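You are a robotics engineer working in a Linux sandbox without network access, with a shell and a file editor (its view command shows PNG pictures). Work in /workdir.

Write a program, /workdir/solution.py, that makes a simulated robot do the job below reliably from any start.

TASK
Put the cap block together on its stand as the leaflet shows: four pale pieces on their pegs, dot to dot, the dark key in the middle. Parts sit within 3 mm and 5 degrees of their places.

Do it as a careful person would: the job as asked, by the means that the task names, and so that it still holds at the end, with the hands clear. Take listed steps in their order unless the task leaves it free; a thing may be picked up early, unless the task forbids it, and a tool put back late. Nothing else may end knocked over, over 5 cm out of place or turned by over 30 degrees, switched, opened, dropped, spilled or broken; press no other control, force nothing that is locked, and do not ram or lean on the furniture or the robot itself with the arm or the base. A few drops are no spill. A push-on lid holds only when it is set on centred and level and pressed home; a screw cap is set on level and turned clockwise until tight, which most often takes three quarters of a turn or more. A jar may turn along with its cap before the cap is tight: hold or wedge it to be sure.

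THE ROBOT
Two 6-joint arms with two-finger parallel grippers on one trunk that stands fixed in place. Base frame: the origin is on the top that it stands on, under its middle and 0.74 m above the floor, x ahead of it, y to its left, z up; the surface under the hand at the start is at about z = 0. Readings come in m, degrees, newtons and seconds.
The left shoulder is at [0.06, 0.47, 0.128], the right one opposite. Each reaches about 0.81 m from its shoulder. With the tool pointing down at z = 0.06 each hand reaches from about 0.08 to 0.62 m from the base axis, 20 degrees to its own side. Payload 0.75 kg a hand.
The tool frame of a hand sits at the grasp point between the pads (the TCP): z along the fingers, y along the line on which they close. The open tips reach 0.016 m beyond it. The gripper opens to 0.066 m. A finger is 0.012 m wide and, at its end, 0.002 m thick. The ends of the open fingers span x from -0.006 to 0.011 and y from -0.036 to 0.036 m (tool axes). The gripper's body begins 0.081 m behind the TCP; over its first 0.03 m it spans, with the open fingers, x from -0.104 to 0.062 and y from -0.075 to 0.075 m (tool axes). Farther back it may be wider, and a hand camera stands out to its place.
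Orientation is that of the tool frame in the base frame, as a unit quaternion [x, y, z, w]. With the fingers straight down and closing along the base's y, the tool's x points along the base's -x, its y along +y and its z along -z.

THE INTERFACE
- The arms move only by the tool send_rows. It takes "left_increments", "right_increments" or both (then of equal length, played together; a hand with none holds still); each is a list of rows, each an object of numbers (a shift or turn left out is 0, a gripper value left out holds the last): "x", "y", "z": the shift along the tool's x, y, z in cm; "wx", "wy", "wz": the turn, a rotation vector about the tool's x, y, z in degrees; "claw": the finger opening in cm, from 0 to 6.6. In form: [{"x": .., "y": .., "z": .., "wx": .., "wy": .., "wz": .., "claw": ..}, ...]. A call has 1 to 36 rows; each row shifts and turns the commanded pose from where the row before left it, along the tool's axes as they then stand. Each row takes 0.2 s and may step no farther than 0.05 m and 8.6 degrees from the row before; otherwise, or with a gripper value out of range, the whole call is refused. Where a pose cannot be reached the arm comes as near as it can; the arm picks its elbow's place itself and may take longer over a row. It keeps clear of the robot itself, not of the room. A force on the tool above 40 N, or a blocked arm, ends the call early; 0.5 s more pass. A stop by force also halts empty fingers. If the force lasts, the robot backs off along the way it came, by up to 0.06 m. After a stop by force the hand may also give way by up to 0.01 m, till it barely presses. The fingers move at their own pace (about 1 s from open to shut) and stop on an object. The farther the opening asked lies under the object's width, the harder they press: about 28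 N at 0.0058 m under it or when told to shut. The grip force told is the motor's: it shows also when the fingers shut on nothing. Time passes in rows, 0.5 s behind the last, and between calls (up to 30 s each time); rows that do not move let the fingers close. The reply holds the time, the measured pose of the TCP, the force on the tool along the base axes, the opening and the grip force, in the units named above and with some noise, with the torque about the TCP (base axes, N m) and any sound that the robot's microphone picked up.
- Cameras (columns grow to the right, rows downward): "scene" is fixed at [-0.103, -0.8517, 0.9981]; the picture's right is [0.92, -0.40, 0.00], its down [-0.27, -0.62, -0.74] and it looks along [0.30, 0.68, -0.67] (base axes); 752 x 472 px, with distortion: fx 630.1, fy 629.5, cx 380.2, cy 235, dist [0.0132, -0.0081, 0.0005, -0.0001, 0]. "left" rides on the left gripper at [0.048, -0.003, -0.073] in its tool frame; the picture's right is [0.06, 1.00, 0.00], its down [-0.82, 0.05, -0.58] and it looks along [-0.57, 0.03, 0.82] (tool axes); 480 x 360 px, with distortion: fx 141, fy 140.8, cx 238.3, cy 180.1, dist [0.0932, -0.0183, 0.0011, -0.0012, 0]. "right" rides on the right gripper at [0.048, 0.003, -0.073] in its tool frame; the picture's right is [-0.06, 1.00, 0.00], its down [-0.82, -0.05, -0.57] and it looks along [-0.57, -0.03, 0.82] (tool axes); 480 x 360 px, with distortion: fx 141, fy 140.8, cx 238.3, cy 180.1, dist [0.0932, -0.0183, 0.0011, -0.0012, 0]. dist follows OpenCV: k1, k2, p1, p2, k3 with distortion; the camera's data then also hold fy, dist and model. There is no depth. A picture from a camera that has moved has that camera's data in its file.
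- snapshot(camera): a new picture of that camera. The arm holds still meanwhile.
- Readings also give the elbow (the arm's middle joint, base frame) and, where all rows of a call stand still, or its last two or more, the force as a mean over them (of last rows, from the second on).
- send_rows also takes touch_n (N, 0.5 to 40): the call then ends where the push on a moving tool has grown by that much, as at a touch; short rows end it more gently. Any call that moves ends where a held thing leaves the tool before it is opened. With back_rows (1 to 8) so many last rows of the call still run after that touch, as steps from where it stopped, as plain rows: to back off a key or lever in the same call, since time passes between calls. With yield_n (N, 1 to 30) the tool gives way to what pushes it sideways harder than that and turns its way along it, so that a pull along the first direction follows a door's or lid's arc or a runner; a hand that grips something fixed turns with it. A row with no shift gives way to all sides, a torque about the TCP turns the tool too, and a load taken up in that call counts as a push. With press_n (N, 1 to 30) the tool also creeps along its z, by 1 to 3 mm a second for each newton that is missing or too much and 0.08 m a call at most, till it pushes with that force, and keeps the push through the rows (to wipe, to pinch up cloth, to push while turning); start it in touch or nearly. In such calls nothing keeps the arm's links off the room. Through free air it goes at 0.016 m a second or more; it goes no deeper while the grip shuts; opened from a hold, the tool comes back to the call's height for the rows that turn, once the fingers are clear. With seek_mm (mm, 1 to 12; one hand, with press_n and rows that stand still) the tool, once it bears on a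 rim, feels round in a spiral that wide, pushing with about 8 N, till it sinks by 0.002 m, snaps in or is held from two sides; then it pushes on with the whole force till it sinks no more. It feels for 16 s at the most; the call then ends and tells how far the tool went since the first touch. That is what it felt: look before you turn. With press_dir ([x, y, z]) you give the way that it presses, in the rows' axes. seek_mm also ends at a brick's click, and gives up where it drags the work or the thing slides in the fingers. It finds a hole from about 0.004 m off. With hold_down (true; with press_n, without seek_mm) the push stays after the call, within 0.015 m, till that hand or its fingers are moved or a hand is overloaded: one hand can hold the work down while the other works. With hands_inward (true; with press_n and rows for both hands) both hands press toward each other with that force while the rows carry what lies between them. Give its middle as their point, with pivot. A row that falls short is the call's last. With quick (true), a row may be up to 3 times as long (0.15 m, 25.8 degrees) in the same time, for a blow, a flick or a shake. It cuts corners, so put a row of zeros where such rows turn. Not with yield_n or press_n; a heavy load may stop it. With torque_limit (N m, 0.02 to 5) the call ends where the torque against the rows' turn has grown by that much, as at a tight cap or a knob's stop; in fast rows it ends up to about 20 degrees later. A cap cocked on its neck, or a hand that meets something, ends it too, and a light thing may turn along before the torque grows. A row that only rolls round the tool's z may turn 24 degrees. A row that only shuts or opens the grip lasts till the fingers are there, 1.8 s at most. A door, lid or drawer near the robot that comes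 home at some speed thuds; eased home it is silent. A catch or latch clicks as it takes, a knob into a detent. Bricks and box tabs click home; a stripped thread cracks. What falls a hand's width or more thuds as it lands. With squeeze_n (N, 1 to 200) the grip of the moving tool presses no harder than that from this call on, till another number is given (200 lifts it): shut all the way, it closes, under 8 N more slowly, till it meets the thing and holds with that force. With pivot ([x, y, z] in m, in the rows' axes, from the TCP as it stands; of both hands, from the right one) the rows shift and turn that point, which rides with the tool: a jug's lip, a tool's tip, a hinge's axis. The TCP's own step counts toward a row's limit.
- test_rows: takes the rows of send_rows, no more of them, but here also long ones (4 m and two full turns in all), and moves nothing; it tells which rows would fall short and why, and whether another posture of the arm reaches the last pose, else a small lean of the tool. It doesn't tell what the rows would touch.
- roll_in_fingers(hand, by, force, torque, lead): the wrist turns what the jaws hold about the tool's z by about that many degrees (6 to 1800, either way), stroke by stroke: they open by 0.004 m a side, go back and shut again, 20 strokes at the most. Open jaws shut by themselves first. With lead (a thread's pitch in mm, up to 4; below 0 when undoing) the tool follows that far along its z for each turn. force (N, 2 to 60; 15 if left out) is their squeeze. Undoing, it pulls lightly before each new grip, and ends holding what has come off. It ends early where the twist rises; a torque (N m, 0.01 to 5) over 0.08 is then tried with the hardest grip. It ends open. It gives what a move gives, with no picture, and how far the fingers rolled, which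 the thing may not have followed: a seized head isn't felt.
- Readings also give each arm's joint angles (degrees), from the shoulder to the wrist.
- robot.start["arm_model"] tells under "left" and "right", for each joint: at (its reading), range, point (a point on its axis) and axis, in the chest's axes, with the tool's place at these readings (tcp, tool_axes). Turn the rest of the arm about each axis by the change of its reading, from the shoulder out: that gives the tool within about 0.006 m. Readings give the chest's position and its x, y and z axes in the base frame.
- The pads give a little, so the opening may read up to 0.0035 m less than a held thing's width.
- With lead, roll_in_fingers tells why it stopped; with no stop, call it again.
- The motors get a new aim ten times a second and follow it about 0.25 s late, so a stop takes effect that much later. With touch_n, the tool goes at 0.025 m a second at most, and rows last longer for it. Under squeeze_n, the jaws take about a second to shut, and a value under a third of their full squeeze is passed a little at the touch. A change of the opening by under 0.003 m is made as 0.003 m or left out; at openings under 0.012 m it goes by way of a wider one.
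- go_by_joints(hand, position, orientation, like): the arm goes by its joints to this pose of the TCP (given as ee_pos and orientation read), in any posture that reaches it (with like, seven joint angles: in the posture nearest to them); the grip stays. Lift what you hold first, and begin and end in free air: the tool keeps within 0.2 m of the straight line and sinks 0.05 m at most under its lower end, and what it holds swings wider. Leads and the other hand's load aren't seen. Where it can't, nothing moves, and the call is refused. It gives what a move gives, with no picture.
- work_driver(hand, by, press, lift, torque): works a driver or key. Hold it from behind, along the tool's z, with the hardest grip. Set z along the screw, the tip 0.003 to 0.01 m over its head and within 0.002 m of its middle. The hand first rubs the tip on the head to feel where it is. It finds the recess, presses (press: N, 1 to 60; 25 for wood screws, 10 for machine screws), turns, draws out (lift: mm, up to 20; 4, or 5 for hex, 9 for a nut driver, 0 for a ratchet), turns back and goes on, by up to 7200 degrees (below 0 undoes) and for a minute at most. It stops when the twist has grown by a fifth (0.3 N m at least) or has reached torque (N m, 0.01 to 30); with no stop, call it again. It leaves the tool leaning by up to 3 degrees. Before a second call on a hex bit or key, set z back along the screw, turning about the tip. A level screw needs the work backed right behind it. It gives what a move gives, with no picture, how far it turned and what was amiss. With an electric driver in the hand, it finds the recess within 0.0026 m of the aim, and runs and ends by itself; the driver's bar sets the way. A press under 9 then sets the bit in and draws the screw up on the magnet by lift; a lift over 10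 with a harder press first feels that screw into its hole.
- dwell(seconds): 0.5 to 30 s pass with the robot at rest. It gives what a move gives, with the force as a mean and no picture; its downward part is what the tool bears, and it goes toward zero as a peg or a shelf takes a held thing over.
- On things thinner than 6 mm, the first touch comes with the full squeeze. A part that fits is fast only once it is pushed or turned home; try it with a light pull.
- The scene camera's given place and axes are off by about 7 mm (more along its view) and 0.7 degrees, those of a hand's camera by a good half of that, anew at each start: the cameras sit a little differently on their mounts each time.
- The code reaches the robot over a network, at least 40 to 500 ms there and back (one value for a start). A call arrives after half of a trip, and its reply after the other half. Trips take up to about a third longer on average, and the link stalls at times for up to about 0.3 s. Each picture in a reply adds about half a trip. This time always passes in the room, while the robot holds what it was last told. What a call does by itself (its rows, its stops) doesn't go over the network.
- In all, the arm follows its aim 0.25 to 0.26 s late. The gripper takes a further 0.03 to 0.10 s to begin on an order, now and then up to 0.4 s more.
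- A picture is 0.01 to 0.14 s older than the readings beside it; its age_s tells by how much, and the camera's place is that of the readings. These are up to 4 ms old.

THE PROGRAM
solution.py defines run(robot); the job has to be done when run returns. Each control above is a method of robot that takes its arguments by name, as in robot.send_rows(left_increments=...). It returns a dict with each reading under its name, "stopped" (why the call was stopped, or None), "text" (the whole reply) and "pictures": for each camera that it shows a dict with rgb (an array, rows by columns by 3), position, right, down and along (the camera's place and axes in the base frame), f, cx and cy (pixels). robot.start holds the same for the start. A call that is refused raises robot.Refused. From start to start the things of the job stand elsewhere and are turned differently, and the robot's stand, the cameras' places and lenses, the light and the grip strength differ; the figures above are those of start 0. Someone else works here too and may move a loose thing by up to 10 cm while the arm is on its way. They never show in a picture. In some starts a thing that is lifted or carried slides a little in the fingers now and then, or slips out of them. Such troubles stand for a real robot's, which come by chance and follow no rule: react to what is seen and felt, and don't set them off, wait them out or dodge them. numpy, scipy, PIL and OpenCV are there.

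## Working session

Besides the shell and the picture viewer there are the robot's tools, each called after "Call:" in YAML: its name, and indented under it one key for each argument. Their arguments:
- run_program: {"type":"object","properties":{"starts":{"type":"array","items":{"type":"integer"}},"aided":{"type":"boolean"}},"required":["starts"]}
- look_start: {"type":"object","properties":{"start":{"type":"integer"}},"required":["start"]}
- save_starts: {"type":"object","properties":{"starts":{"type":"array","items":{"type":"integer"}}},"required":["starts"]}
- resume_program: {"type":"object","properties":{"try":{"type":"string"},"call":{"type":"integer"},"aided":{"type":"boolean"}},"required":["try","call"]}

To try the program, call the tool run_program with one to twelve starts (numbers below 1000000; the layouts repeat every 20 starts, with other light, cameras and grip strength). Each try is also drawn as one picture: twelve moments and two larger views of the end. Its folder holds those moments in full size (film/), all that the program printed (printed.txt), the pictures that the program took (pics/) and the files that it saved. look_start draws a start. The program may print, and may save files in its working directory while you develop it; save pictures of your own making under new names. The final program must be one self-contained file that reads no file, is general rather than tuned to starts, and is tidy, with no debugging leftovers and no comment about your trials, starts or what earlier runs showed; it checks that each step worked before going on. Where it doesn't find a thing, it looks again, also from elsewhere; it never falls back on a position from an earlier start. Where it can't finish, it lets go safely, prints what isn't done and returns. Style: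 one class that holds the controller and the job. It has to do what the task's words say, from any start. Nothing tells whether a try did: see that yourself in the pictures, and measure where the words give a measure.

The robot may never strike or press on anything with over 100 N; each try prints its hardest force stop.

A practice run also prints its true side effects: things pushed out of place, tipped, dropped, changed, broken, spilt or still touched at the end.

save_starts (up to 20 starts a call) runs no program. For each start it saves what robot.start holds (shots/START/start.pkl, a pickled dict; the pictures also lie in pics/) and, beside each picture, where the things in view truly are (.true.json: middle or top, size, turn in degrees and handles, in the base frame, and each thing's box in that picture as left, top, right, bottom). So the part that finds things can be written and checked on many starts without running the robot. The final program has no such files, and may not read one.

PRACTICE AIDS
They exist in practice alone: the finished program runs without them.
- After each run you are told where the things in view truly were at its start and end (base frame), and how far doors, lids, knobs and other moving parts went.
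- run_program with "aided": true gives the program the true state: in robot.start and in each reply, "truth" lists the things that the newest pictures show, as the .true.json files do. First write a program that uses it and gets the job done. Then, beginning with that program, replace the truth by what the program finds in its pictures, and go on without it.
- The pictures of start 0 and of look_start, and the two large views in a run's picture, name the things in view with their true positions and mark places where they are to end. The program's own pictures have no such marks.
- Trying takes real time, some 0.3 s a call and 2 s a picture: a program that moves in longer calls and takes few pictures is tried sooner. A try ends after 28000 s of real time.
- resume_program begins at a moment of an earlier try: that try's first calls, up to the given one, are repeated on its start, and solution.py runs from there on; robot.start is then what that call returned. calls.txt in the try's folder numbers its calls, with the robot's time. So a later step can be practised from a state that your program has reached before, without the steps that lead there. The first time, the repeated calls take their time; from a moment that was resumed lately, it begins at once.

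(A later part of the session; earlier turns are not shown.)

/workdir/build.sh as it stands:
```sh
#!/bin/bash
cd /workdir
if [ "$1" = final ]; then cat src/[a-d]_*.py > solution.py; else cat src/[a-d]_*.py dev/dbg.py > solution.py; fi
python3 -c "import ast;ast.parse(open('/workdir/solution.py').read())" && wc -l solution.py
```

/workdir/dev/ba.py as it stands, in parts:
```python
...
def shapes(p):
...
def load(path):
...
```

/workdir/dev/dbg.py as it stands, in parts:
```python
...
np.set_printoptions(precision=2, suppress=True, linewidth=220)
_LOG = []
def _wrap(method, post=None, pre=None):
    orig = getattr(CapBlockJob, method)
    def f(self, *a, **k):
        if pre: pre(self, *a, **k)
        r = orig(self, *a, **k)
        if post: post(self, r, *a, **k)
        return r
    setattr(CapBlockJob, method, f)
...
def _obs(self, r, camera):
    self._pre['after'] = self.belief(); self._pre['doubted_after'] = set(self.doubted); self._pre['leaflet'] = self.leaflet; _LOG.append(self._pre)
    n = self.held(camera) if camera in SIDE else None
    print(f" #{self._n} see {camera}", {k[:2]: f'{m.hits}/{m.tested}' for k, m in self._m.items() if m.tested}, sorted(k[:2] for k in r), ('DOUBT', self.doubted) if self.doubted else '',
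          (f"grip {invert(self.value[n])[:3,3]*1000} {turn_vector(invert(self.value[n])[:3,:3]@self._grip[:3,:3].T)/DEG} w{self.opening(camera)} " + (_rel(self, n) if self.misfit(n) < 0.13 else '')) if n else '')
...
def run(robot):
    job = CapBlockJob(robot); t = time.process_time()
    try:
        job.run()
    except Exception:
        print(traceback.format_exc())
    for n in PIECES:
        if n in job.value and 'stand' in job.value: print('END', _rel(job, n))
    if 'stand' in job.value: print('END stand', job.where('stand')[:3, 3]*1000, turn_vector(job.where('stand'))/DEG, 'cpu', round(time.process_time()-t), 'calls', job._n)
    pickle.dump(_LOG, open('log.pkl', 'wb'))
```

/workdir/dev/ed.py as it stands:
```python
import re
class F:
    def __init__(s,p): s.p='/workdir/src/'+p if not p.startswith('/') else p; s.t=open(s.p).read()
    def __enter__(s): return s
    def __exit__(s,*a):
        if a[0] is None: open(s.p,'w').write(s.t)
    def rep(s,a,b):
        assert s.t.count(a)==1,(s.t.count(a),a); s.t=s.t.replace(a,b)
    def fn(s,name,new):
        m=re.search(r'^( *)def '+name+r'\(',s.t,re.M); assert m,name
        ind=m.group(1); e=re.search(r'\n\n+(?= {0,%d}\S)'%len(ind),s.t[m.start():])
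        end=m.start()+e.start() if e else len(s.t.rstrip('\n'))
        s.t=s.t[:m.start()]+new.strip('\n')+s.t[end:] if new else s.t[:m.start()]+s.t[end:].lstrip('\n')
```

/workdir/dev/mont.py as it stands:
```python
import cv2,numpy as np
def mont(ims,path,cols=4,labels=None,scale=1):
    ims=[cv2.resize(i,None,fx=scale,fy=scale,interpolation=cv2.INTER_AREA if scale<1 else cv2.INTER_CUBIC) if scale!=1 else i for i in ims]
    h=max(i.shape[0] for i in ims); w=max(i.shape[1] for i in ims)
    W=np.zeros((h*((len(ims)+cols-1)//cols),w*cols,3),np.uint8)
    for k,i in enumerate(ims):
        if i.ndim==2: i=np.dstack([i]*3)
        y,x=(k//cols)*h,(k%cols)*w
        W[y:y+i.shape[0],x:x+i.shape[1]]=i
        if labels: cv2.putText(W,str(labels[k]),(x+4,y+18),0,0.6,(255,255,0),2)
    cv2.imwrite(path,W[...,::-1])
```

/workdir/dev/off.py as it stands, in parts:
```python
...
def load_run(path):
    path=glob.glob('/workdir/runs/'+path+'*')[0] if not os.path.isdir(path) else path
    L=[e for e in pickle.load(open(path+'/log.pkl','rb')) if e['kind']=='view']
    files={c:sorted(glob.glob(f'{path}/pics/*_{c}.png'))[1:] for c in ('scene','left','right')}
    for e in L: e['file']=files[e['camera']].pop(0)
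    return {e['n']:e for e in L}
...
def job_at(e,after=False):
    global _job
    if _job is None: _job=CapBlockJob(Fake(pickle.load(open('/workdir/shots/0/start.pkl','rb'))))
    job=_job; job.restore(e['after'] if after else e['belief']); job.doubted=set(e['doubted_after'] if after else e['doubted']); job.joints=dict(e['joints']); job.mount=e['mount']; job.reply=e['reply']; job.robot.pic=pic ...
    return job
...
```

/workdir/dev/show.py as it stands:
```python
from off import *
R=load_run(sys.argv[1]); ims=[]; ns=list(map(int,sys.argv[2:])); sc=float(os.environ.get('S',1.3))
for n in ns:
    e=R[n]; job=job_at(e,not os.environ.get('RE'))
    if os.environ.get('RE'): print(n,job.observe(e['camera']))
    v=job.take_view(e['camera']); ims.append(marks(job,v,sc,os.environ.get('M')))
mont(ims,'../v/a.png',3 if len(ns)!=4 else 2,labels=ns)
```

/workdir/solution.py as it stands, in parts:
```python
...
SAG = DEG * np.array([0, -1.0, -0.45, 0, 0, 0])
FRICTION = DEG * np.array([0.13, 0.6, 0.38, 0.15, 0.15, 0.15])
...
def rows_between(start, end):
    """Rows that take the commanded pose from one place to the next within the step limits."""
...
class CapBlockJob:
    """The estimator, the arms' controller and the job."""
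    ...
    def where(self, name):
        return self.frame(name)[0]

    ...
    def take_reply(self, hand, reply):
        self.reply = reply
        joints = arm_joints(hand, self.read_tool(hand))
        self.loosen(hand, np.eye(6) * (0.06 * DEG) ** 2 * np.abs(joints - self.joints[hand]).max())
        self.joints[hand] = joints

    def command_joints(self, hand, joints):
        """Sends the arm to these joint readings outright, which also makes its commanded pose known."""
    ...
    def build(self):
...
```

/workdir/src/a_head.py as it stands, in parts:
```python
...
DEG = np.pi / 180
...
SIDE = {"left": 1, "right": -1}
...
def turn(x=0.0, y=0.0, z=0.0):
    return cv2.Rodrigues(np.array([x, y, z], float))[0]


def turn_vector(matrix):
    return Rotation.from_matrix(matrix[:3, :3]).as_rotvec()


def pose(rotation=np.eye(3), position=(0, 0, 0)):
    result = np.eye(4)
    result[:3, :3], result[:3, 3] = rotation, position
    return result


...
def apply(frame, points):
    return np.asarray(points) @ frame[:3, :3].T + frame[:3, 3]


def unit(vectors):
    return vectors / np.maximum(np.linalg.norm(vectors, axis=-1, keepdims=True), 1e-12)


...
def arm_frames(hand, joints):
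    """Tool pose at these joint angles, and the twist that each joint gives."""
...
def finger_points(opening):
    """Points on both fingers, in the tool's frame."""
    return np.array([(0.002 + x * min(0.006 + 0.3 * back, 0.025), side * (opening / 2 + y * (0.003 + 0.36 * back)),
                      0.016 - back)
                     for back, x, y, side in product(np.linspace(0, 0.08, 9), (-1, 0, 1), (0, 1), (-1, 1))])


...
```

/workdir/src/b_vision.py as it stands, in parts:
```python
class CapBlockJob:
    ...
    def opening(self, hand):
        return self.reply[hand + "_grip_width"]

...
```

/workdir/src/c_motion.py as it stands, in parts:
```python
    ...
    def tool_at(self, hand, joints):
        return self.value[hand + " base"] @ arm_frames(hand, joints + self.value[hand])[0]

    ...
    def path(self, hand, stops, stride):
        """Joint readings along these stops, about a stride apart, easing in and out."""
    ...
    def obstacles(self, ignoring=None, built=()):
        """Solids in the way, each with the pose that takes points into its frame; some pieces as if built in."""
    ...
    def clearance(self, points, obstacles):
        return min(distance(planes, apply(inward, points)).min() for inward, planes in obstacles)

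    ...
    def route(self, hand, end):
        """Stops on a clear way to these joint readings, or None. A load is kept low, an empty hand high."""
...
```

```bash
cd /workdir; grep -n -E "PLAN|PICK|INSERT|LETGO|FEEL|STOP|FIND|found|ROUTE|NUDGE|PRESSKEY|INSPECT|Not done" runs/010_start31/printed.txt | cut -c1-220; awk '/PLAN black/{f=1} f' runs/010_start31/printed.txt | head -50 | cut -c1-230
```

```text
3:  found stand [287.73 -26.49  50.  ] [ 0.  -0.  -0.6] up [0. 0. 1.] None 
4:  found nape [ 200.13 -323.73   42.81] [-0.    0.   95.13] up [-0. -0.  1.] None 
5:  found black side [418.9  295.38  42.97] [  0.    -0.   -97.22] up [-0.  0.  1.] None 
6:  found key [145.18 -31.49  43.66] [ 0.    0.   44.84] up [-0.  0.  1.] None 
42:  found brow [192.83 168.76  43.39] [-0.    0.   55.48] up [-0.  0.  1.] None 
49:FIND green side
66:  found green side [458.59  -3.05  42.99] [ -0.     0.   -85.33] up [ 0. -0.  1.] None 
74:PLAN brow  [192.84 166.52  43.44] ('left', 'toolz', array([ 0.,  0., -1.]), 'toolx', array([ 1., -0.,  0.]), 'at', array([-55.,   0.,  47.]), False)
97:PICK brow True
107:  STOP stopped in row 3 (left hand): it sank and bears again, or is held from two sides; the commanded pose is now th
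109:  #63 FEEL t 166.0 brow blk [-0.14  0.98  1.  ] [-1.03  0.59 -0.22]
113:INSERT brow True
119:LETGO brow blk [0.23 0.33 0.29] [ 0.   -0.24  0.09] misfit 0.65
120:PLAN nape  [ 193.3  -325.7    42.86] ('right', 'toolz', array([ 0.,  0., -1.]), 'toolx', array([-1.,  0.,  0.]), 'at', array([53.,  0., 47.]), False)
144:PICK nape True
156:INSERT nape True
162:LETGO nape blk [-0.27 -0.    0.53] [-0.05  0.12 -0.21] misfit 0.74
163:PLAN green side  [458.05  -3.49  42.84] ('left', 'toolz', array([ 0.24,  0.  , -0.97]), 'toolx', array([-0.97,  0.  , -0.24]), 'at', array([ 0., 51., 50.]), (array([0.38, 0.04, 0.  ]), array([  0.,   0., -45.])))
187:PICK green side False
198:LETGO green side blk [138.44  54.33 -49.98] [ -0.03   0.03 -45.36] misfit 200.27
199:PLAN green side  [419.87  79.21  43.03] ('left', 'toolz', array([ 0.,  0., -1.]), 'toolx', array([-1.,  0.,  0.]), 'at', array([ 0., 51., 50.]), False)
213:PICK green side True
225:  STOP stopped in row 3 (left hand): it sank and bears again, or is held from two sides; the commanded pose is now th
227:  #142 FEEL t 302.5 green side blk [0.37 0.73 0.27] [-0.6   0.17  0.02]
229:INSERT green side True
235:LETGO green side blk [ 0.19  0.51 -0.26] [-0.21  0.09  0.01] misfit 0.92
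236:PLAN black side  [415.39 291.78  43.  ] ('left', 'toolz', array([ 0.37,  0.  , -0.93]), 'toolx', array([-0.93,  0.  , -0.37]), 'at', array([  0., -51.,  50.]), (array([ 0.18, -0.12,  0.  ]), array([  0.,   0., -45.])
261:PICK black side True
263:  STOP stopped in row 30 (left hand): the force on the tool passed its limit at 40 N (the readings are from after the
264:  #162 t352 drive l   at [ 355.84 -173.36  114.71] miss [214.23 -14.18  33.47] [-12.   -12.79 -17.48] F[-1.  1. -3.] STOPPED 
266:  STOP stopped in row 17 (left hand): the force on the tool passed its limit at 40 N (the readings are from after the
267:  #164 t358 drive l   at [466.76 -76.13  68.35] miss [  47.59 -357.75  -12.89] [ -3.4   -6.67 -68.59] F[ 5. -8. -2.] STOPPED 
269:  STOP stopped in row 9 (left hand): the force on the tool passed its limit at 40 N (the readings are from after the 
270:  #166 t361 drive l   at [464.37 -74.24  57.6 ] miss [  46.09 -354.8   -23.64] [  -0.68   -7.12 -113.  ] F[ 6. -9.  5.] STOPPED 
272:  STOP stopped in row 12 (left hand): the arm was blocked; the commanded pose is now the measured one
273:  #168 t365 drive l   at [445.16   4.62  59.62] miss [  24.33 -273.77  -21.62] [ 6.52 -3.69 98.51] F[ 4. -6.  4.] STOPPED 
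274:Not done: there is nowhere to set the black side down.
286:LETGO black side blk [138.7  199.39 -50.13] [ -0.06   0.03 -91.19] misfit 372.2
PLAN black side  [415.39 291.78  43.  ] ('left', 'toolz', array([ 0.37,  0.  , -0.93]), 'toolx', array([-0.93,  0.  , -0.37]), 'at', array([  0., -51.,  50.]), (array([ 0.18, -0.12,  0.  ]), array([  0.,   0., -45.])))
  route 18 top 0.194 cpu 0.2
  #148 t329 drive l   at [420.31 322.53 131.32] miss [-0.19 -0.95  2.51] [ 0.2  -0.28  0.41] F[ 5. -2. -0.]  
  refit nape True 14 17
 #149 see left {'st': '0/22', 'br': '3/4', 'na': '14/17', 'gr': '19/21', 'bl': '115/115'} ['bl', 'gr', 'na']  
  #150 t331 drive l   at [420.45 316.1  110.25] miss [0.91 0.47 1.16] [-0.13 -0.68 -0.53] F[ 1. -0.  2.]  
  refit nape True 12 18
 #151 see left {'st': '1/23', 'na': '13/18', 'gr': '19/22', 'bl': '125/125'} ['bl', 'gr', 'na']  
  #152 t334 drive l   at [420.23 304.56  81.68] miss [ 2.13 -0.04  0.17] [-0.1   0.24 -0.39] F[-1.  0.  2.]  
  #153 t335 drive l   at [418.16 305.22  81.29] miss [ 0.07  0.62 -0.22] [ 0.12 -0.07  0.3 ] F[ 5. -1. -2.]  
  refit nape True 13 18
  refit green side True 16 21
 #154 see left {'st': '1/23', 'na': '13/18', 'gr': '13/21', 'bl': '144/144'} ['bl', 'gr', 'na']  
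  #155 t338 drive l   at [415.78 290.95  50.93] miss [-0.63 -1.02  0.95] [-0.09 -0.15 -0.17] F[ 0. -1.  1.]  
  refit nape True 16 16
  refit black side True 82 102
 #156 see left {'st': '5/24', 'na': '13/18', 'gr': '19/22', 'bl': '81/102'} ['bl', 'gr', 'na']  
  #157 fingers left 0 0.0504 32.3
  refit green side True 15 19
  refit black side True 80 104
 #158 see left {'st': '1/20', 'na': '15/16', 'gr': '15/19', 'bl': '81/103'} ['bl', 'gr', 'na']  grip [  0.79 -50.35  51.02] [-0.94 -1.11 -0.38] w0.0504 
  #159 t343 drive l   at [414.28 291.24  75.27] miss [-1.7   0.57 -5.51] [0.46 0.64 0.37] F[ 1. -0. -6.]  
  refit green side True 12 17
  refit black side True 80 105
 #160 see left {'st': '0/19', 'na': '17/17', 'gr': '13/17', 'bl': '80/105'} ['bl', 'gr', 'na']  grip [  0.81 -50.19  51.24] [-1.34 -1.05 -0.18] w0.0504 
PICK black side True
  route 29 top 0.178 cpu 1.3
  STOP stopped in row 30 (left hand): the force on the tool passed its limit at 40 N (the readings are from after the
  #162 t352 drive l   at [ 355.84 -173.36  114.71] miss [214.23 -14.18  33.47] [-12.   -12.79 -17.48] F[-1.  1. -3.] STOPPED 
  route 26 top 0.163 cpu 0.5
  STOP stopped in row 17 (left hand): the force on the tool passed its limit at 40 N (the readings are from after the
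  #164 t358 drive l   at [466.76 -76.13  68.35] miss [  47.59 -357.75  -12.89] [ -3.4   -6.67 -68.59] F[ 5. -8. -2.] STOPPED 
  route 23 top 0.169 cpu 0.4
  STOP stopped in row 9 (left hand): the force on the tool passed its limit at 40 N (the readings are from after the 
  #166 t361 drive l   at [464.37 -74.24  57.6 ] miss [  46.09 -354.8   -23.64] [  -0.68   -7.12 -113.  ] F[ 6. -9.  5.] STOPPED 
  route 20 top 0.117 cpu 0.3
  STOP stopped in row 12 (left hand): the arm was blocked; the commanded pose is now the measured one
  #168 t365 drive l   at [445.16   4.62  59.62] miss [  24.33 -273.77  -21.62] [ 6.52 -3.69 98.51] F[ 4. -6.  4.] STOPPED 
Not done: there is nowhere to set the black side down.
  route 7 top 0.106 cpu 0.1
  #169 t370 drive l   at [420.97 120.39  73.93] miss [-0.76  0.95 -7.31] [ 0.65  0.41 -0.14] F[ 7. -5. -4.]  
  refit nape True 15 23
  refit black side True 121 133
 #170 see left {'st': '3/12', 'na': '18/23', 'bl': '19/106'} ['bl', 'na']  grip [  3.91 -46.17  54.21] [-8.77  4.99  6.49] w0.0483 
  #171 t373 drive l   at [426.5  116.8   65.79] miss [0.76 0.45 3.58] [-0.2  -0.36 -0.19] F[-4.  4. -2.]  
  #172 t374 drive l T at [427.37 115.75  53.7 ] miss [ 1.63 -0.59  3.49] [-0.11  0.03 -0.18] F[0. 1. 7.]  
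  #173 t376 drive l T at [427.28 115.86  53.8 ] miss [-0.1  0.1  0.1] [-0.  0. -0.] F[-3.  2.  1.]  
  #174 fingers left 0.066 0.0659 0.0
  #175 t380 drive l   at [434.67 139.48 127.61] miss [-0.99  0.08 -1.04] [0.21 0.14 0.26] F[ 1. -1. -3.]  
 #176 see left {'st': '20/32', 'na': '16/18', 'gr': '3/13', 'bl': '121/121', 'ke': '1/3'} ['bl', 'na', 'st']  
```

View /workdir/runs/010_start31/film.png

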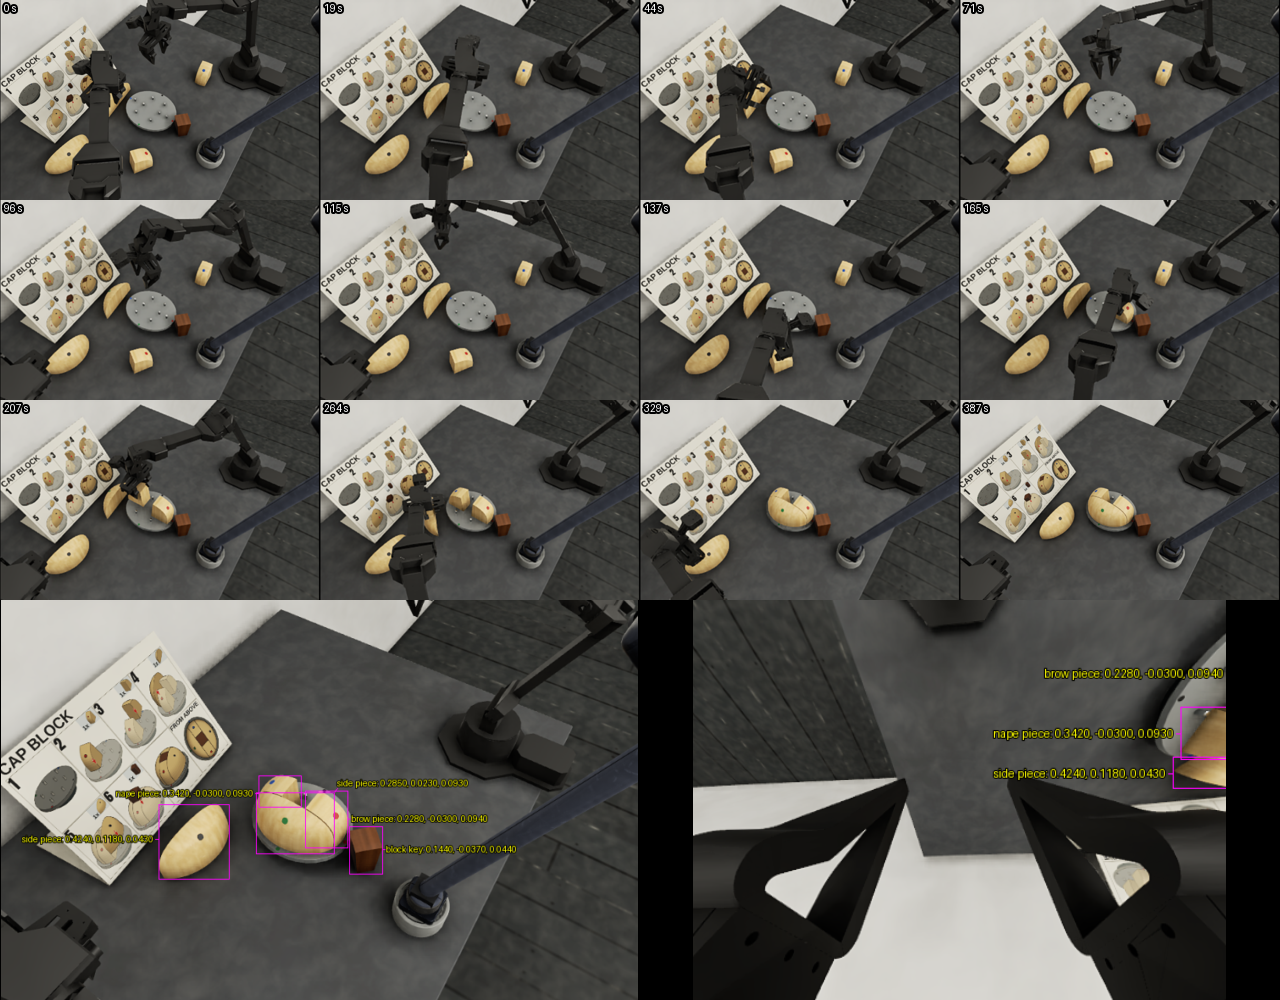

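```bash
cd /workdir/dev; export OMP_NUM_THREADS=1; grep -E "^ *16[1-9]" ../runs/010_start31/calls.txt | cut -c1-300; grep -A3 "STOP stopped in row 30" ../runs/010_start31/printed.txt | cut -c1-200; cat > t16.py <<'E'
from off import *
R=load_run('010_start31'); e=R[160]; job=job_at(e,True)
print(job.leaflet[:3,3], turn_vector(job.leaflet)/DEG)
spot=pose(turn(z=-45*DEG),(0.18,-0.12,0))@job.shapes['black side'].upright
L=[x for x in pickle.load(open('../runs/010_start31/log.pkl','rb')) if x['kind']=='drive' and x['load']=='black side']
print([ (x['goal']/DEG).round() for x in L[:4]], [ (x['q']/DEG).round() for x in L[:4]])
end=L[1]['goal']
r=job.route('left',end)
points = np.r_[finger_points(job.opening('left')), job.body, apply(job.value['black side'], job.shapes['black side'].skin)]
obs=job.obstacles()
for i,j in enumerate(job.path('left',[job.joints['left']]+r,0.02)):
    T=job.tool_at('left',j); print(i,(j/DEG).round(0),T[:3,3].round(3),T[:3,2].round(2), round(job.clearance(apply(T,points),obs),3), apply(T,points)[:,2].min().round(3))
E
python3 t16.py
```

```text
161 351.4 s send_rows
162 352.3 s go_by_joints
163 356.8 s send_rows
164 357.6 s go_by_joints
165 360.4 s send_rows
166 361.3 s go_by_joints
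167 364.5 s send_rows
168 365.4 s go_by_joints
169 369.6 s send_rows
  STOP stopped in row 30 (left hand): the force on the tool passed its limit at 40 N (the readings are from after the
  #162 t352 drive l   at [ 355.84 -173.36  114.71] miss [214.23 -14.18  33.47] [-12.   -12.79 -17.48] F[-1.  1. -3.] STOPPED 
  route 26 top 0.163 cpu 0.5
  STOP stopped in row 17 (left hand): the force on the tool passed its limit at 40 N (the readings are from after the
[0.534 0.082 0.   ] [0. 0. 3.]
[array([ 15.,  10., 109.,  30.,  57., -91.]), array([ 86.,  51.,  39., -11.,  69.,  49.]), array([ 38.,  11., 108., -22.,  57., 101.]), array([ 36.,  21.,  93., -15.,  78., 137.])] [array([ 15.,  11., 109.,  30.,  57., -91.]), array([66., 54., 34., -2., 50.,  9.]), array([56., 58., 30., -8., 62., 40.]), array([56., 58., 31., -8., 62., 41.])]
0 [ 15.  11. 109.  30.  57. -90.] [0.414 0.291 0.076] [-0.06 -0.37 -0.93] 0.085 0.023
1 [ 15.  11. 109.  29.  57. -89.] [0.415 0.289 0.079] [-0.06 -0.36 -0.93] 0.085 0.025
2 [ 16.  11. 108.  29.  58. -88.] [0.416 0.286 0.083] [-0.06 -0.36 -0.93] 0.086 0.029
3 [ 17.  10. 107.  28.  59. -86.] [0.417 0.281 0.089] [-0.06 -0.35 -0.93] 0.087 0.035
4 [ 18.  10. 105.  27.  60. -84.] [0.418 0.275 0.096] [-0.06 -0.35 -0.94] 0.09 0.04
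5 [ 20.  12. 103.  26.  61. -80.] [0.419 0.264 0.096] [-0.06 -0.33 -0.94] 0.088 0.039
6 [ 22.  13. 101.  25.  61. -76.] [0.421 0.251 0.096] [-0.07 -0.32 -0.95] 0.088 0.038
7 [ 24.  14.  99.  24.  62. -72.] [0.422 0.235 0.096] [-0.07 -0.3  -0.95] 0.089 0.036
8 [ 27.  16.  96.  23.  62. -67.] [0.422 0.218 0.096] [-0.07 -0.28 -0.96] 0.091 0.034
9 [ 29.  17.  93.  21.  62. -62.] [0.422 0.199 0.097] [-0.06 -0.27 -0.96] 0.093 0.033
10 [ 32.  19.  90.  19.  63. -56.] [0.42  0.178 0.097] [-0.05 -0.25 -0.97] 0.093 0.031
11 [ 35.  21.  87.  18.  64. -50.] [0.42  0.156 0.097] [-0.05 -0.23 -0.97] 0.085 0.03
12 [ 37.  25.  80.  17.  66. -46.] [0.428 0.133 0.097] [-0.04 -0.22 -0.97] 0.076 0.029
13 [ 39.  30.  73.  15.  68. -42.] [0.436 0.108 0.097] [-0.03 -0.21 -0.98] 0.068 0.029
14 [ 41.  34.  65.  14.  71. -38.] [0.442 0.084 0.097] [-0.02 -0.2  -0.98] 0.057 0.028
15 [ 43.  38.  57.  13.  74. -35.] [0.446 0.061 0.097] [-0.02 -0.2  -0.98] 0.051 0.027
16 [ 44.  43.  49.  12.  78. -32.] [0.45  0.042 0.097] [-0.01 -0.19 -0.98] 0.047 0.027
17 [ 46.  48.  41.  12.  80. -29.] [0.453 0.019 0.097] [ 0.01 -0.2  -0.98] 0.042 0.029
18 [ 48.  51.  34.  11.  78. -25.] [ 0.455 -0.012  0.097] [ 0.07 -0.25 -0.97] 0.039 0.034
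19 [ 50.  51.  36.  10.  69. -22.] [ 0.456 -0.043  0.097] [ 0.15 -0.34 -0.93] 0.037 0.043
20 [ 52.  52.  36.   9.  60. -19.] [ 0.455 -0.075  0.097] [ 0.23 -0.43 -0.87] 0.029 0.04
21 [ 54.  53.  36.   8.  51. -16.] [ 0.453 -0.107  0.097] [ 0.29 -0.52 -0.81] 0.026 0.031
22 [ 56.  56.  30.   7.  53. -12.] [ 0.443 -0.126  0.108] [ 0.3  -0.54 -0.79] 0.032 0.04
23 [58. 58. 25.  5. 55. -7.] [ 0.43  -0.141  0.124] [ 0.32 -0.56 -0.77] 0.035 0.053
24 [60. 54. 29.  3. 51. -3.] [ 0.411 -0.155  0.143] [ 0.34 -0.6  -0.73] 0.04 0.067
25 [62. 51. 33.  2. 49.  2.] [ 0.387 -0.159  0.157] [ 0.34 -0.6  -0.72] 0.031 0.08
26 [65. 52. 31. -0. 51.  8.] [ 0.365 -0.174  0.163] [ 0.34 -0.61 -0.71] 0.032 0.083
27 [67. 48. 36. -2. 49. 12.] [ 0.342 -0.175  0.178] [ 0.34 -0.62 -0.71] 0.036 0.097
28 [69. 50. 31. -4. 50. 18.] [ 0.321 -0.191  0.175] [ 0.34 -0.63 -0.7 ] 0.038 0.093
29 [71. 52. 32. -6. 48. 23.] [ 0.304 -0.204  0.159] [ 0.34 -0.64 -0.69] 0.035 0.075
30 [74. 51. 34. -7. 50. 27.] [ 0.28  -0.201  0.159] [ 0.32 -0.62 -0.72] 0.034 0.077
31 [75. 52. 31. -7. 56. 29.] [ 0.26  -0.198  0.148] [ 0.31 -0.57 -0.77] 0.03 0.072
32 [77. 53. 29. -8. 60. 32.] [ 0.243 -0.194  0.136] [ 0.29 -0.52 -0.81] 0.025 0.064
33 [78. 52. 34. -9. 59. 35.] [ 0.226 -0.19   0.124] [ 0.28 -0.49 -0.82] 0.027 0.055
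34 [80. 52. 34. -9. 62. 37.] [ 0.211 -0.186  0.113] [ 0.28 -0.45 -0.85] 0.034 0.048
35 [81. 54. 31. -9. 66. 38.] [ 0.198 -0.181  0.103] [ 0.27 -0.4  -0.88] 0.033 0.043
36 [ 82.  54.  32. -10.  68.  40.] [ 0.186 -0.177  0.095] [ 0.26 -0.37 -0.89] 0.024 0.037
37 [ 83.  54.  35. -10.  67.  43.] [ 0.175 -0.174  0.087] [ 0.26 -0.35 -0.9 ] 0.021 0.031
38 [ 84.  53.  37. -11.  67.  44.] [ 0.166 -0.17   0.081] [ 0.26 -0.34 -0.91] 0.025 0.026
39 [ 85.  52.  38. -11.  68.  46.] [ 0.157 -0.166  0.081] [ 0.26 -0.32 -0.91] 0.029 0.027
40 [ 86.  52.  38. -11.  68.  47.] [ 0.15  -0.163  0.081] [ 0.26 -0.31 -0.91] 0.032 0.028
41 [ 86.  52.  39. -11.  69.  48.] [ 0.146 -0.161  0.081] [ 0.26 -0.3  -0.92] 0.035 0.029
42 [ 86.  52.  39. -11.  69.  48.] [ 0.143 -0.16   0.081] [ 0.26 -0.29 -0.92] 0.036 0.03
43 [ 86.  51.  39. -11.  69.  49.] [ 0.142 -0.159  0.081] [ 0.26 -0.29 -0.92] 0.037 0.03
```

```bash
cd /workdir/dev; export OMP_NUM_THREADS=1; cat > t17.py <<'E'
from off import *
D=[]
for p in sorted(glob.glob('../runs/009*')+glob.glob('../runs/010*')):
    for x in pickle.load(open(p+'/log.pkl','rb')):
        if x['kind']=='drive' and not x['touching'] and np.abs(x['goal']-x['q']).max()<4*DEG:
            x['run']=p[-2:]; D.append(x)
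print(len(D))
mass={None:0,'brow':0.25,'nape':0.25,'green side':0.5,'black side':0.5,'key':0.17}
for j in (1,2,4):
    A=[];b=[]
    for x in D:
        q=x['q']; T,tw=arm_frames(x['hand'],q)
        arm=(np.cross(tw[:3,j],T[:3,3])+tw[3:,j])[2]*-1   # downward motion of TCP per rad
        ld=x['load']
        A.append([1,np.sin(q[1]+0.2),np.sin(q[1]+q[2]),T[:2,2]@unit(T[:2,3]-[0.06,0.47*SIDE[x['hand']]]),arm*(ld in('brow','nape')),arm*(ld in ('green side','black side')),arm*(ld=='key'),x['heading'][j]]); b.append((x['cmd'][j]-q[j])/DEG)
    A=np.array(A);b=np.array(b); c=np.linalg.lstsq(A,b,rcond=None)[0]; r=b-A@c
    print(j,c.round(2),'std',b.std().round(2),r.std().round(2),np.abs(r).max().round(2))
    runs=np.array([x['run']+x['hand'][0] for x in D]); print('   ',{k:round(r[runs==k].mean(),2) for k in sorted(set(runs))})
F=np.array([[x['q'][2]/DEG] for x in D]); print(np.percentile(F,[0,1,5,20,50]))
for x in [x for x in pickle.load(open('../runs/010_start31/log.pkl','rb')) if x['kind']=='drive' and x['load']=='black side']:
    print((x['q']/DEG).round(1),((x['cmd']-x['q'])/DEG).round(2))
E
python3 t17.py
```

```text
1300
1 [-1.35 -1.03  0.96 -0.2  -0.19 -0.66 -0.22  0.69] std 0.76 0.3 1.43
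    {np.str_('21l'): np.float64(0.08), np.str_('21r'): np.float64(0.06), np.str_('22l'): np.float64(-0.03), np.str_('22r'): np.float64(0.02), np.str_('23l'): np.float64(0.07), np.str_('23r'): np.float64(-0.02), np.str_('24l'): np.float64(0.07), np.str_('24r'): np.float64(-0.04), np.str_('25l'): np.float64(-0.03), np.str_('25r'): np.float64(-0.06), np.str_('26l'): np.float64(0.09), np.str_('26r'): np.float64(-0.02), np.str_('27l'): np.float64(0.08), np.str_('27r'): np.float64(-0.11), np.str_('28l'): np.float64(0.16), np.str_('28r'): np.float64(-0.08), np.str_('29l'): np.float64(-0.07), np.str_('29r'): np.float64(-0.19), np.str_('30l'): np.float64(-0.05), np.str_('30r'): np.float64(-0.06), np.str_('31l'): np.float64(0.06), np.str_('31r'): np.float64(-0.15), np.str_('32l'): np.float64(-0.03), np.str_('32r'): np.float64(0.2)}
2 [ 0.18 -0.08 -0.62  0.   -0.25 -0.5  -0.54  0.33] std 0.55 0.43 2.57
    {np.str_('21l'): np.float64(-0.12), np.str_('21r'): np.float64(-0.34), np.str_('22l'): np.float64(-0.04), np.str_('22r'): np.float64(0.0), np.str_('23l'): np.float64(-0.28), np.str_('23r'): np.float64(-0.11), np.str_('24l'): np.float64(-0.15), np.str_('24r'): np.float64(0.04), np.str_('25l'): np.float64(0.16), np.str_('25r'): np.float64(0.1), np.str_('26l'): np.float64(-0.14), np.str_('26r'): np.float64(-0.07), np.str_('27l'): np.float64(0.1), np.str_('27r'): np.float64(0.09), np.str_('28l'): np.float64(-0.02), np.str_('28r'): np.float64(-0.02), np.str_('29l'): np.float64(0.34), np.str_('29r'): np.float64(0.23), np.str_('30l'): np.float64(0.14), np.str_('30r'): np.float64(0.01), np.str_('31l'): np.float64(0.1), np.str_('31r'): np.float64(0.14), np.str_('32l'): np.float64(-0.05), np.str_('32r'): np.float64(-0.19)}
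4 [-0.03  0.04 -0.01 -0.18 -0.78 -1.41 -0.15  0.15] std 0.34 0.3 1.43
    {np.str_('21l'): np.float64(0.04), np.str_('21r'): np.float64(0.18), np.str_('22l'): np.float64(0.0), np.str_('22r'): np.float64(0.04), np.str_('23l'): np.float64(0.25), np.str_('23r'): np.float64(0.08), np.str_('24l'): np.float64(0.12), np.str_('24r'): np.float64(-0.03), np.str_('25l'): np.float64(-0.11), np.str_('25r'): np.float64(-0.04), np.str_('26l'): np.float64(0.19), np.str_('26r'): np.float64(0.03), np.str_('27l'): np.float64(-0.22), np.str_('27r'): np.float64(-0.06), np.str_('28l'): np.float64(-0.08), np.str_('28r'): np.float64(0.05), np.str_('29l'): np.float64(-0.08), np.str_('29r'): np.float64(-0.07), np.str_('30l'): np.float64(-0.13), np.str_('30r'): np.float64(0.12), np.str_('31l'): np.float64(0.02), np.str_('31r'): np.float64(-0.0), np.str_('32l'): np.float64(0.04), np.str_('32r'): np.float64(-0.01)}
[23.8329 31.1885 38.2596 51.3639 79.5238]
[ 15.1  10.6 109.4  29.7  56.7 -90.6] [-0.16 -2.03 -0.93  0.21  0.44 -0.27]
[65.7 53.8 33.9 -1.5 49.6  8.6] [ 0.18 -1.11 -0.66 -0.31  0.02  0.06]
[55.6 58.1 30.2 -8.  62.2 40. ] [-0.16 -1.35 -1.67 -0.02  0.66 -0.1 ]
[55.8 58.3 31.5 -8.3 61.8 40.9] [-0.04 -1.42  0.06  0.05 -0.1  -0.15]
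[51.9 43.2 57.2 -3.9 60.8 22.1] [-0.34 -1.45  0.1  -0.   -0.05 -0.23]
[ 35.9  24.   89.1  27.   53.6 -60.7] [-0.19 -2.32 -0.24  0.41  0.02 -0.11]
[ 36.4  29.1  81.1  23.7  61.9 -49.1] [ 0.17 -0.5  -0.93  0.08  0.17  0.42]
[ 36.4  30.4  81.2  24.1  60.9 -49.6] [ 0.26 -0.67  0.62  0.35 -0.86  0.11]
[ 36.4  30.4  81.3  24.1  60.9 -49.6] [ 0.15 -0.58 -0.21  0.36 -0.1   0.05]
```

```bash
cd /workdir/dev; export OMP_NUM_THREADS=1; cat > t17.py <<'E'
from off import *
D=[]
for p in sorted(glob.glob('../runs/009*')+glob.glob('../runs/010*')):
    for x in pickle.load(open(p+'/log.pkl','rb')):
        if x['kind']=='view' and x['camera'] in SIDE:
            h=x['camera']; D.append((x['joints'][h][2]/DEG,np.linalg.norm(x['reply'][h+'_wrist_force'])))
D=np.array(D)
for a,b in ((20,30),(30,35),(35,40),(40,45),(45,55),(55,70),(70,180)):
    m=(D[:,0]>=a)&(D[:,0]<b); print(a,b,m.sum(),np.percentile(D[m,1],[50,90,100]).round(1) if m.any() else '')
E
python3 t17.py; cd ..; grep -n "PLAN" runs/010_*/printed.txt | cut -c1-75,150-260 | sed 's/runs.010_start//' | awk '{print}' | grep -v "False)$" | cut -c1-200; python3 dev/show.py 2>/dev/null; cd dev; python3 show.py 010_start29 230 235 238 239
```

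```text
20 30 8 [8.5 9.5 9.9]
30 35 23 [ 8.2  9.9 11.3]
35 40 55 [ 8.  10.8 12. ]
40 45 74 [ 7.2  9.9 12.7]
45 55 127 [ 6.7  9.4 12.8]
55 70 216 [ 5.5  8.5 19.8]
70 180 717 [ 3.3  6.3 22.6]
27/printed.txt:199:PLAN green side  [292.31 -97.69  42.91] (' , -0.37]), 'at', array([-15.,  51.,  57.]), (array([0.18, 0.12, 0.  ]), array([ 0.,  0., 45.])))
28/printed.txt:255:PLAN black side  [281.17 277.26  42.95] ('at', array([  0., -51.,  50.]), (array([0.14, 0.08, 0.  ]), array([ 0.,  0., 45.])))
28/printed.txt:295:PLAN black side  [261.23 131.15  43.05] ('at', array([  0., -51.,  50.]), (array([ 0.18, -0.04,  0.  ]), array([  -0.,   -0., -135.])))
29/printed.txt:156:PLAN green side  [ 319.98 -148.38   42.88]), 'at', array([15., 51., 50.]), (array([0.09, 0.08, 0.  ]), array([ -0.,  -0., -90.])))
29/printed.txt:232:PLAN black side  [435.66 298.66  42.95] ('at', array([  0., -51.,  50.]), (array([0.22, 0.04, 0.  ]), array([  -0.,   -0., -135.])))
30/printed.txt:285:PLAN green side  [235.67 -98.73  42.98] (''at', array([15., 51., 50.]), (array([ 0.18, -0.04,  0.  ]), array([  0.,   0., 135.])))
30/printed.txt:353:PLAN black side  [448.5  314.67  43.01] ('at', array([  0., -51.,  50.]), (array([ 0.18, -0.04,  0.  ]), array([  0.,   0., -45.])))
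31/printed.txt:163:PLAN green side  [458.05  -3.49  42.84] (', -0.24]), 'at', array([ 0., 51., 50.]), (array([0.38, 0.04, 0.  ]), array([  0.,   0., -45.])))
31/printed.txt:236:PLAN black side  [415.39 291.78  43.  ] (', -0.37]), 'at', array([  0., -51.,  50.]), (array([ 0.18, -0.12,  0.  ]), array([  0.,   0., -45.])))
32/printed.txt:146:PLAN green side  [ 269.57 -177.58   42.87]0.  , -0.37]), 'at', array([ 0., 51., 50.]), (array([0.05, 0.16, 0.  ]), array([ -0.,  -0., -90.])))
```

View /workdir/v/a.png

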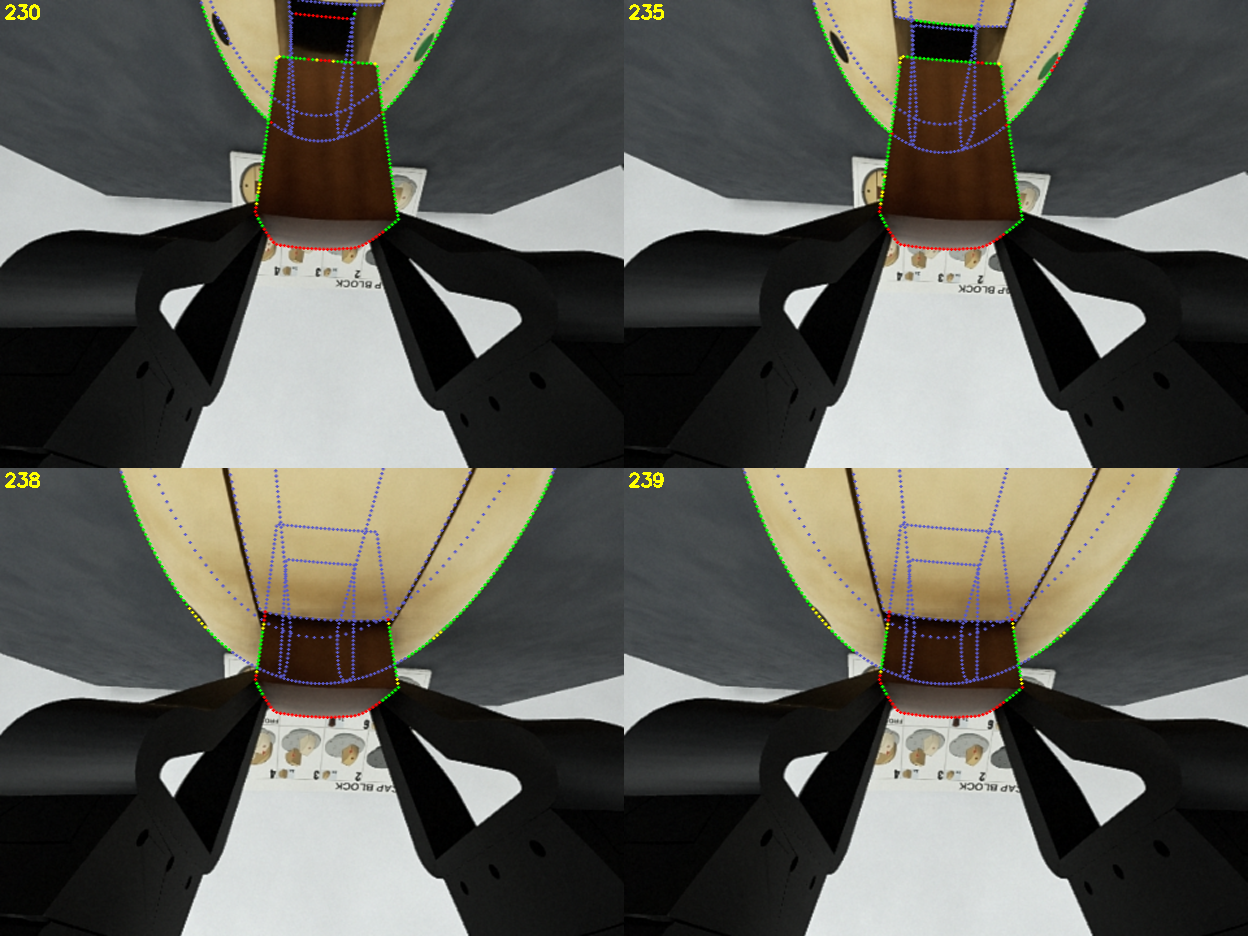

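```bash
cd /workdir/dev; export OMP_NUM_THREADS=1; python3 - <<'E'
from ed import F
with F('/workdir/dev/dbg.py') as f:
    f.rep("_LOG = []\n", """_LOG = []
_out, _file = print, open('dbg.txt', 'w')
def print(*a):
    _out(*a, file=_file, flush=True)
    if str(a[0]).startswith(('Not ', 'The cap', 'Traceback', '!')): _out(*a)
_KEEP = ('joints', 'command', 'sag', 'heading', 'mount', 'doubted', 'working', 'key_evidence', 'leaflet', 'setbacks', 'value', 'parent', 'covariance')
import copy
""")
    f.rep("self._pre['leaflet'] = self.leaflet;", "self._pre['leaflet'] = self.leaflet; self._pre['state'] = {k: copy.copy(getattr(self, k)) for k in _KEEP if hasattr(self, k)};")
    f.rep("""    job = CapBlockJob(robot); t = time.process_time()
    try:
        job.run()
""", """    t = time.process_time()
    if '_STATE' in globals():
        job = CapBlockJob(SimpleNamespace(start=_START)); job.robot = robot; job.reply = robot.start; job.__dict__.update(_STATE); job._grip = np.eye(4); job.survey = lambda: None
    else:
        job = CapBlockJob(robot)
    try:
        _test(job) if '_test' in globals() else job.run()
""")
    f.rep("    pickle.dump(_LOG", "    _out('cpu', round(time.process_time()-t))\n    pickle.dump(_LOG")
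E
cat > resume.py <<'E'
# usage: resume.py RUN N [testfile]  -> writes solution.py that goes on from view N of that run
from off import *
import base64,subprocess
subprocess.run('/workdir/build.sh')
e=load_run(sys.argv[1])[int(sys.argv[2])]
st=e.get('state') or dict(value=e['after'][0],parent=e['after'][1],covariance=e['after'][2],joints=e['joints'],mount=e['mount'],doubted=e['doubted_after'],leaflet=e.get('leaflet'),working=e['camera'],sag={h:SAG for h in SIDE},heading={h:np.zeros(6) for h in SIDE},command={h:arm_frames(h,e['joints'][h]+SAG)[0] for h in SIDE})
s=pickle.load(open('/workdir/shots/0/start.pkl','rb'))
s={k:v for k,v in s.items() if k!='text'}
s['pictures']={c:{k:v for k,v in p.items() if k!='rgb'} for c,p in s['pictures'].items()}
with open('/workdir/solution.py','a') as f:
    f.write("import base64\n_STATE,_START=pickle.loads(base64.b64decode(%r))\n"%base64.b64encode(pickle.dumps((st,s))))
    if len(sys.argv)>3: f.write(open(sys.argv[3]).read())
E
cat > x1.py <<'E'
def _test(job):
    h='left'
    job.command_joints(h, job.joints[h]); job.sag[h]=SAG+DEG*np.array([0,-0.5,-0.2,0,0,0])
    end=np.array([ 86.,  51.,  39., -11.,  69.,  49.])*DEG
    r=job.route(h,end)
    P=job.path(h,[job.joints[h]]+r,0.02)
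    rows=[];last=job.joints[h];cm=[]
    for joints in P:
        job.heading[h] = np.clip(job.heading[h] + (joints - last) / (0.06 * DEG), -1, 1)
        command = arm_frames(h, joints + job.sag[h] + job.heading[h] * FRICTION)[0]
        rows.append(rows_between(job.command[h], command)); job.command[h], last = command, joints
    for i in range(0,len(P),3):
        rep=job.robot.send_rows(left_increments=sum(rows[i:i+3],[])); job.take_reply(h,rep); k=min(i+2,len(P)-1)
        print('!',k,(job.joints[h]/DEG).round(),(job.joints[h]-P[k])/DEG,((job.where(h)-job.tool_at(h,P[k]))[:3,3]*1000).round(),rep['left_wrist_force'],rep['stopped'])
        if rep['stopped']: print('!',rep['text'][:600]); break
E
python3 resume.py 010_start31 160 x1.py
```

```text
1501 solution.py
```

Call:
resume_program:
  try: "010_start31"
  call: 160

```text
start 31: the program ran to its end; ended at 365 s after 16 calls; force stops 0; side effects: block right is still touched; picture: runs/011_start31/film.png
truly, at the start (base frame, m): brow piece middle [0.197, 0.163, 0.044], turned -33.0 degrees; nape piece middle [0.198, -0.328, 0.043], turned 5.0 degrees; side piece middle [0.463, -0.006, 0.043], turned -175.0 degrees; side piece middle [0.418, 0.289, 0.043], turned 173.0 degrees; block key middle [0.144, -0.037, 0.044], turned 135.0 degrees; cap block leaflet middle [0.627, 0.071, 0.133], turned -89.0 degrees
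truly, at the end (base frame, m): brow piece middle [0.228, -0.03, 0.094], turned -90.0 degrees; nape piece middle [0.342, -0.03, 0.093], turned -90.0 degrees; side piece middle [0.285, 0.023, 0.093], turned -90.0 degrees; side piece middle [0.148, -0.162, 0.067], turned -134.0 degrees; block key middle [0.144, -0.037, 0.044], turned 135.0 degrees
! 2 [ 16.  10. 107.  28.  58. -88.] [-0.15  0.01 -0.23 -0.18 -0.06 -0.15] [2. 1. 1.] [0.4, -0.3, -5.0] None
! 5 [ 20.  11. 103.  26.  61. -80.] [ 0.14 -0.43  0.01 -0.38 -0.02 -0.08] [-0.  0.  3.] [-4.5, 1.5, -3.7] None
! 8 [ 26.  15.  97.  22.  61. -67.] [-0.09 -0.69  0.67  0.02 -0.71 -0.72] [-0.  1.  2.] [-3.5, 2.8, -3.7] None
! 11 [ 36.  20.  87.  18.  64. -49.] [ 0.31 -0.62 -0.04  0.03  0.23  0.23] [-2. -2.  5.] [-5.1, 2.7, -3.2] None
! 14 [ 42.  32.  67.  14.  70. -36.] [ 0.27  0.01 -0.62  0.08  0.29  0.18] [-1. -3.  3.] [-4.8, 4.1, -2.8] None
! 17 [ 45.  46.  43.  12.  80. -30.] [ 0.05  0.19 -0.89  0.11  0.76 -0.32] [-0. -1.  3.] [-6.3, 6.1, -2.8] None
! 20 [ 51.  52.  35.   9.  63. -20.] [ 0.21  0.22 -0.68 -0.03  0.76 -0.26] [-2. -1.  1.] [1.2, -0.3, -0.4] None
! 23 [59. 52. 33.  5. 54. -6.] [ 0.4   0.1  -0.08  0.35  0.22 -0.19] [-5. -3. -1.] [-1.4, 2.5, -3.7] None
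! 26 [66. 51. 28. -1. 55. 10.] [ 0.46 -0.64 -1.26  0.28  1.06 -0.24] [-6. -2. 15.] [-4.5, 9.3, -4.6] None
! 29 [71. 53. 26. -4. 59. 21.] [ 0.55 -0.15  0.13 -0.38  0.21  0.7 ] [-5. -1.  1.] [-2.4, 9.2, -4.5] None
! 32 [77. 53. 32. -8. 59. 32.] [ 0.28 -0.05  3.11 -0.22 -1.21  0.38] [ -4.   3. -19.] [0.9, -4.5, -2.4] None
! 35 [81. 54. 31. -9. 66. 39.] [ 0.19 -0.21  0.36 -0.05 -0.23  0.03] [-2. -0.  0.] [-1.0, 10.3, -2.8] None
! 38 [ 84.  53.  37. -10.  66.  45.] [ 0.28  0.99 -0.24  0.05  0.1   0.12] [ -3.  -0. -10.] [1.4, -13.6, -2.7] None
! 41 [ 86.  52.  38. -11.  69.  48.] [ 0.09  1.25 -0.87  0.17  0.46  0.15] [-1. -0. -9.] [0.2, -11.3, -2.1] None
! 43 [ 86.  52.  38. -11.  70.  49.] [-0.03  1.4  -1.03  0.34  0.65 -0.42] [ -1.  -0. -10.] [1.1, -8.0, -3.8] None
cpu 1
```

```bash
cd /workdir; grep -c "left the tool" runs/010_*/printed.txt; grep -E "PICK .* False|INSERT .* False|FIND|PRESSKEY|NUDGE" runs/010_*/printed.txt | cut -c10-100 | tr '\n' ';'; echo; sed -n 176,197p runs/010_start31/printed.txt | cut -c1-200; cd dev; export OMP_NUM_THREADS=1; python3 show.py 010_start31 $(sed -n 176,187p ../runs/010_start31/printed.txt | grep see | sed 's/ #\([0-9]*\).*/\1/' | tail -4) 156 160
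```

```text
runs/010_start27/printed.txt:0
runs/010_start28/printed.txt:1
runs/010_start29/printed.txt:0
runs/010_start30/printed.txt:0
runs/010_start31/printed.txt:0
runs/010_start32/printed.txt:0
start27/printed.txt:FIND black side;start27/printed.txt:PRESSKEY True;start27/printed.txt:FIND nape;start28/printed.txt:FIND black side;start28/printed.txt:PICK brow False;start28/printed.txt:FIND black side;start28/printed.txt:INSERT black side False;start28/printed.txt:PRESSKEY True;start29/printed.txt:INSERT key False;start30/printed.txt:FIND stand;start30/printed.txt:FIND brow;start30/printed.txt:FIND key;start30/printed.txt:PRESSKEY True;start31/printed.txt:FIND green side;start31/printed.txt:PICK green side False;start32/printed.txt:FIND stand;start32/printed.txt:PRESSKEY True;start32/printed.txt:FIND nape;
  #106 t248 drive l   at [457.21  -3.92  47.89] miss [-0.27  0.29 -1.81] [0.09 0.13 0.05] F[-6.  6.  0.]  
  refit green side True 103 139
 #107 see left {'st': '0/6', 'gr': '103/139'} ['gr']  
  #108 fingers left 0 0.0519 32.1
  refit green side False 39 130
 #109 see left {'st': '0/6', 'gr': '56/129'} []  grip [ 1.14 51.34 48.72] [-0.08 -0.1  -0.15] w0.0519 
  #110 t254 drive l   at [457.43  -4.18  75.79] miss [-0.51  1.25 -2.45] [ 0.43  0.04 -0.1 ] F[-8.  8. -3.]  
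  refit green side False 13 112
 #111 see left {'st': '0/17', 'na': '4/12', 'gr': '20/147'} []  grip [ 1.11 51.33 48.69] [-0.08 -0.09 -0.16] w0.0519 
  refit green side False 14 113
 #112 see left {'st': '0/18', 'na': '6/12', 'gr': '20/147'} []  grip [ 1.11 51.33 48.69] [-0.08 -0.09 -0.16] w0.0519 
PICK green side False
  route 6 top 0.080 cpu 0.1
  #113 t260 drive l   at [420.81  78.98  69.92] miss [ 0.62 -0.01 -8.77] [ 0.45  0.74 -0.08] F[ 6. -6. -4.]  
  refit green side True 114 130
 #114 see left {'st': '5/7', 'na': '8/8', 'gr': '106/127'} ['gr']  grip [ 1.22 51.91 48.64] [-1.54  0.5  -0.16] w0.0519 
  #115 t263 drive l   at [421.26  78.16  61.81] miss [ 0.58 -1.16  5.17] [-0.29 -0.44  0.05] F[ 1. -1.  0.]  
  #116 t264 drive l T at [420.5   79.04  49.65] miss [-0.19 -0.28  5.02] [-0.18 -0.33 -0.07] F[-3.  1.  5.]  
  #117 t266 drive l T at [420.65  79.15  49.81] miss [0.16 0.11 0.16] [-0.06  0.15 -0.17] F[ 0. -0.  3.]  
  #118 fingers left 0.066 0.0657 0.0
  #119 t270 drive l   at [409.67  94.82 132.09] miss [ 1.2  -0.4   1.62] [0.02 0.22 0.37] F[ 1. -1. -3.]  
 #120 see left {'st': '46/46', 'na': '42/49', 'gr': '119/119', 'bl': '4/4'} ['gr', 'na', 'st']  
```

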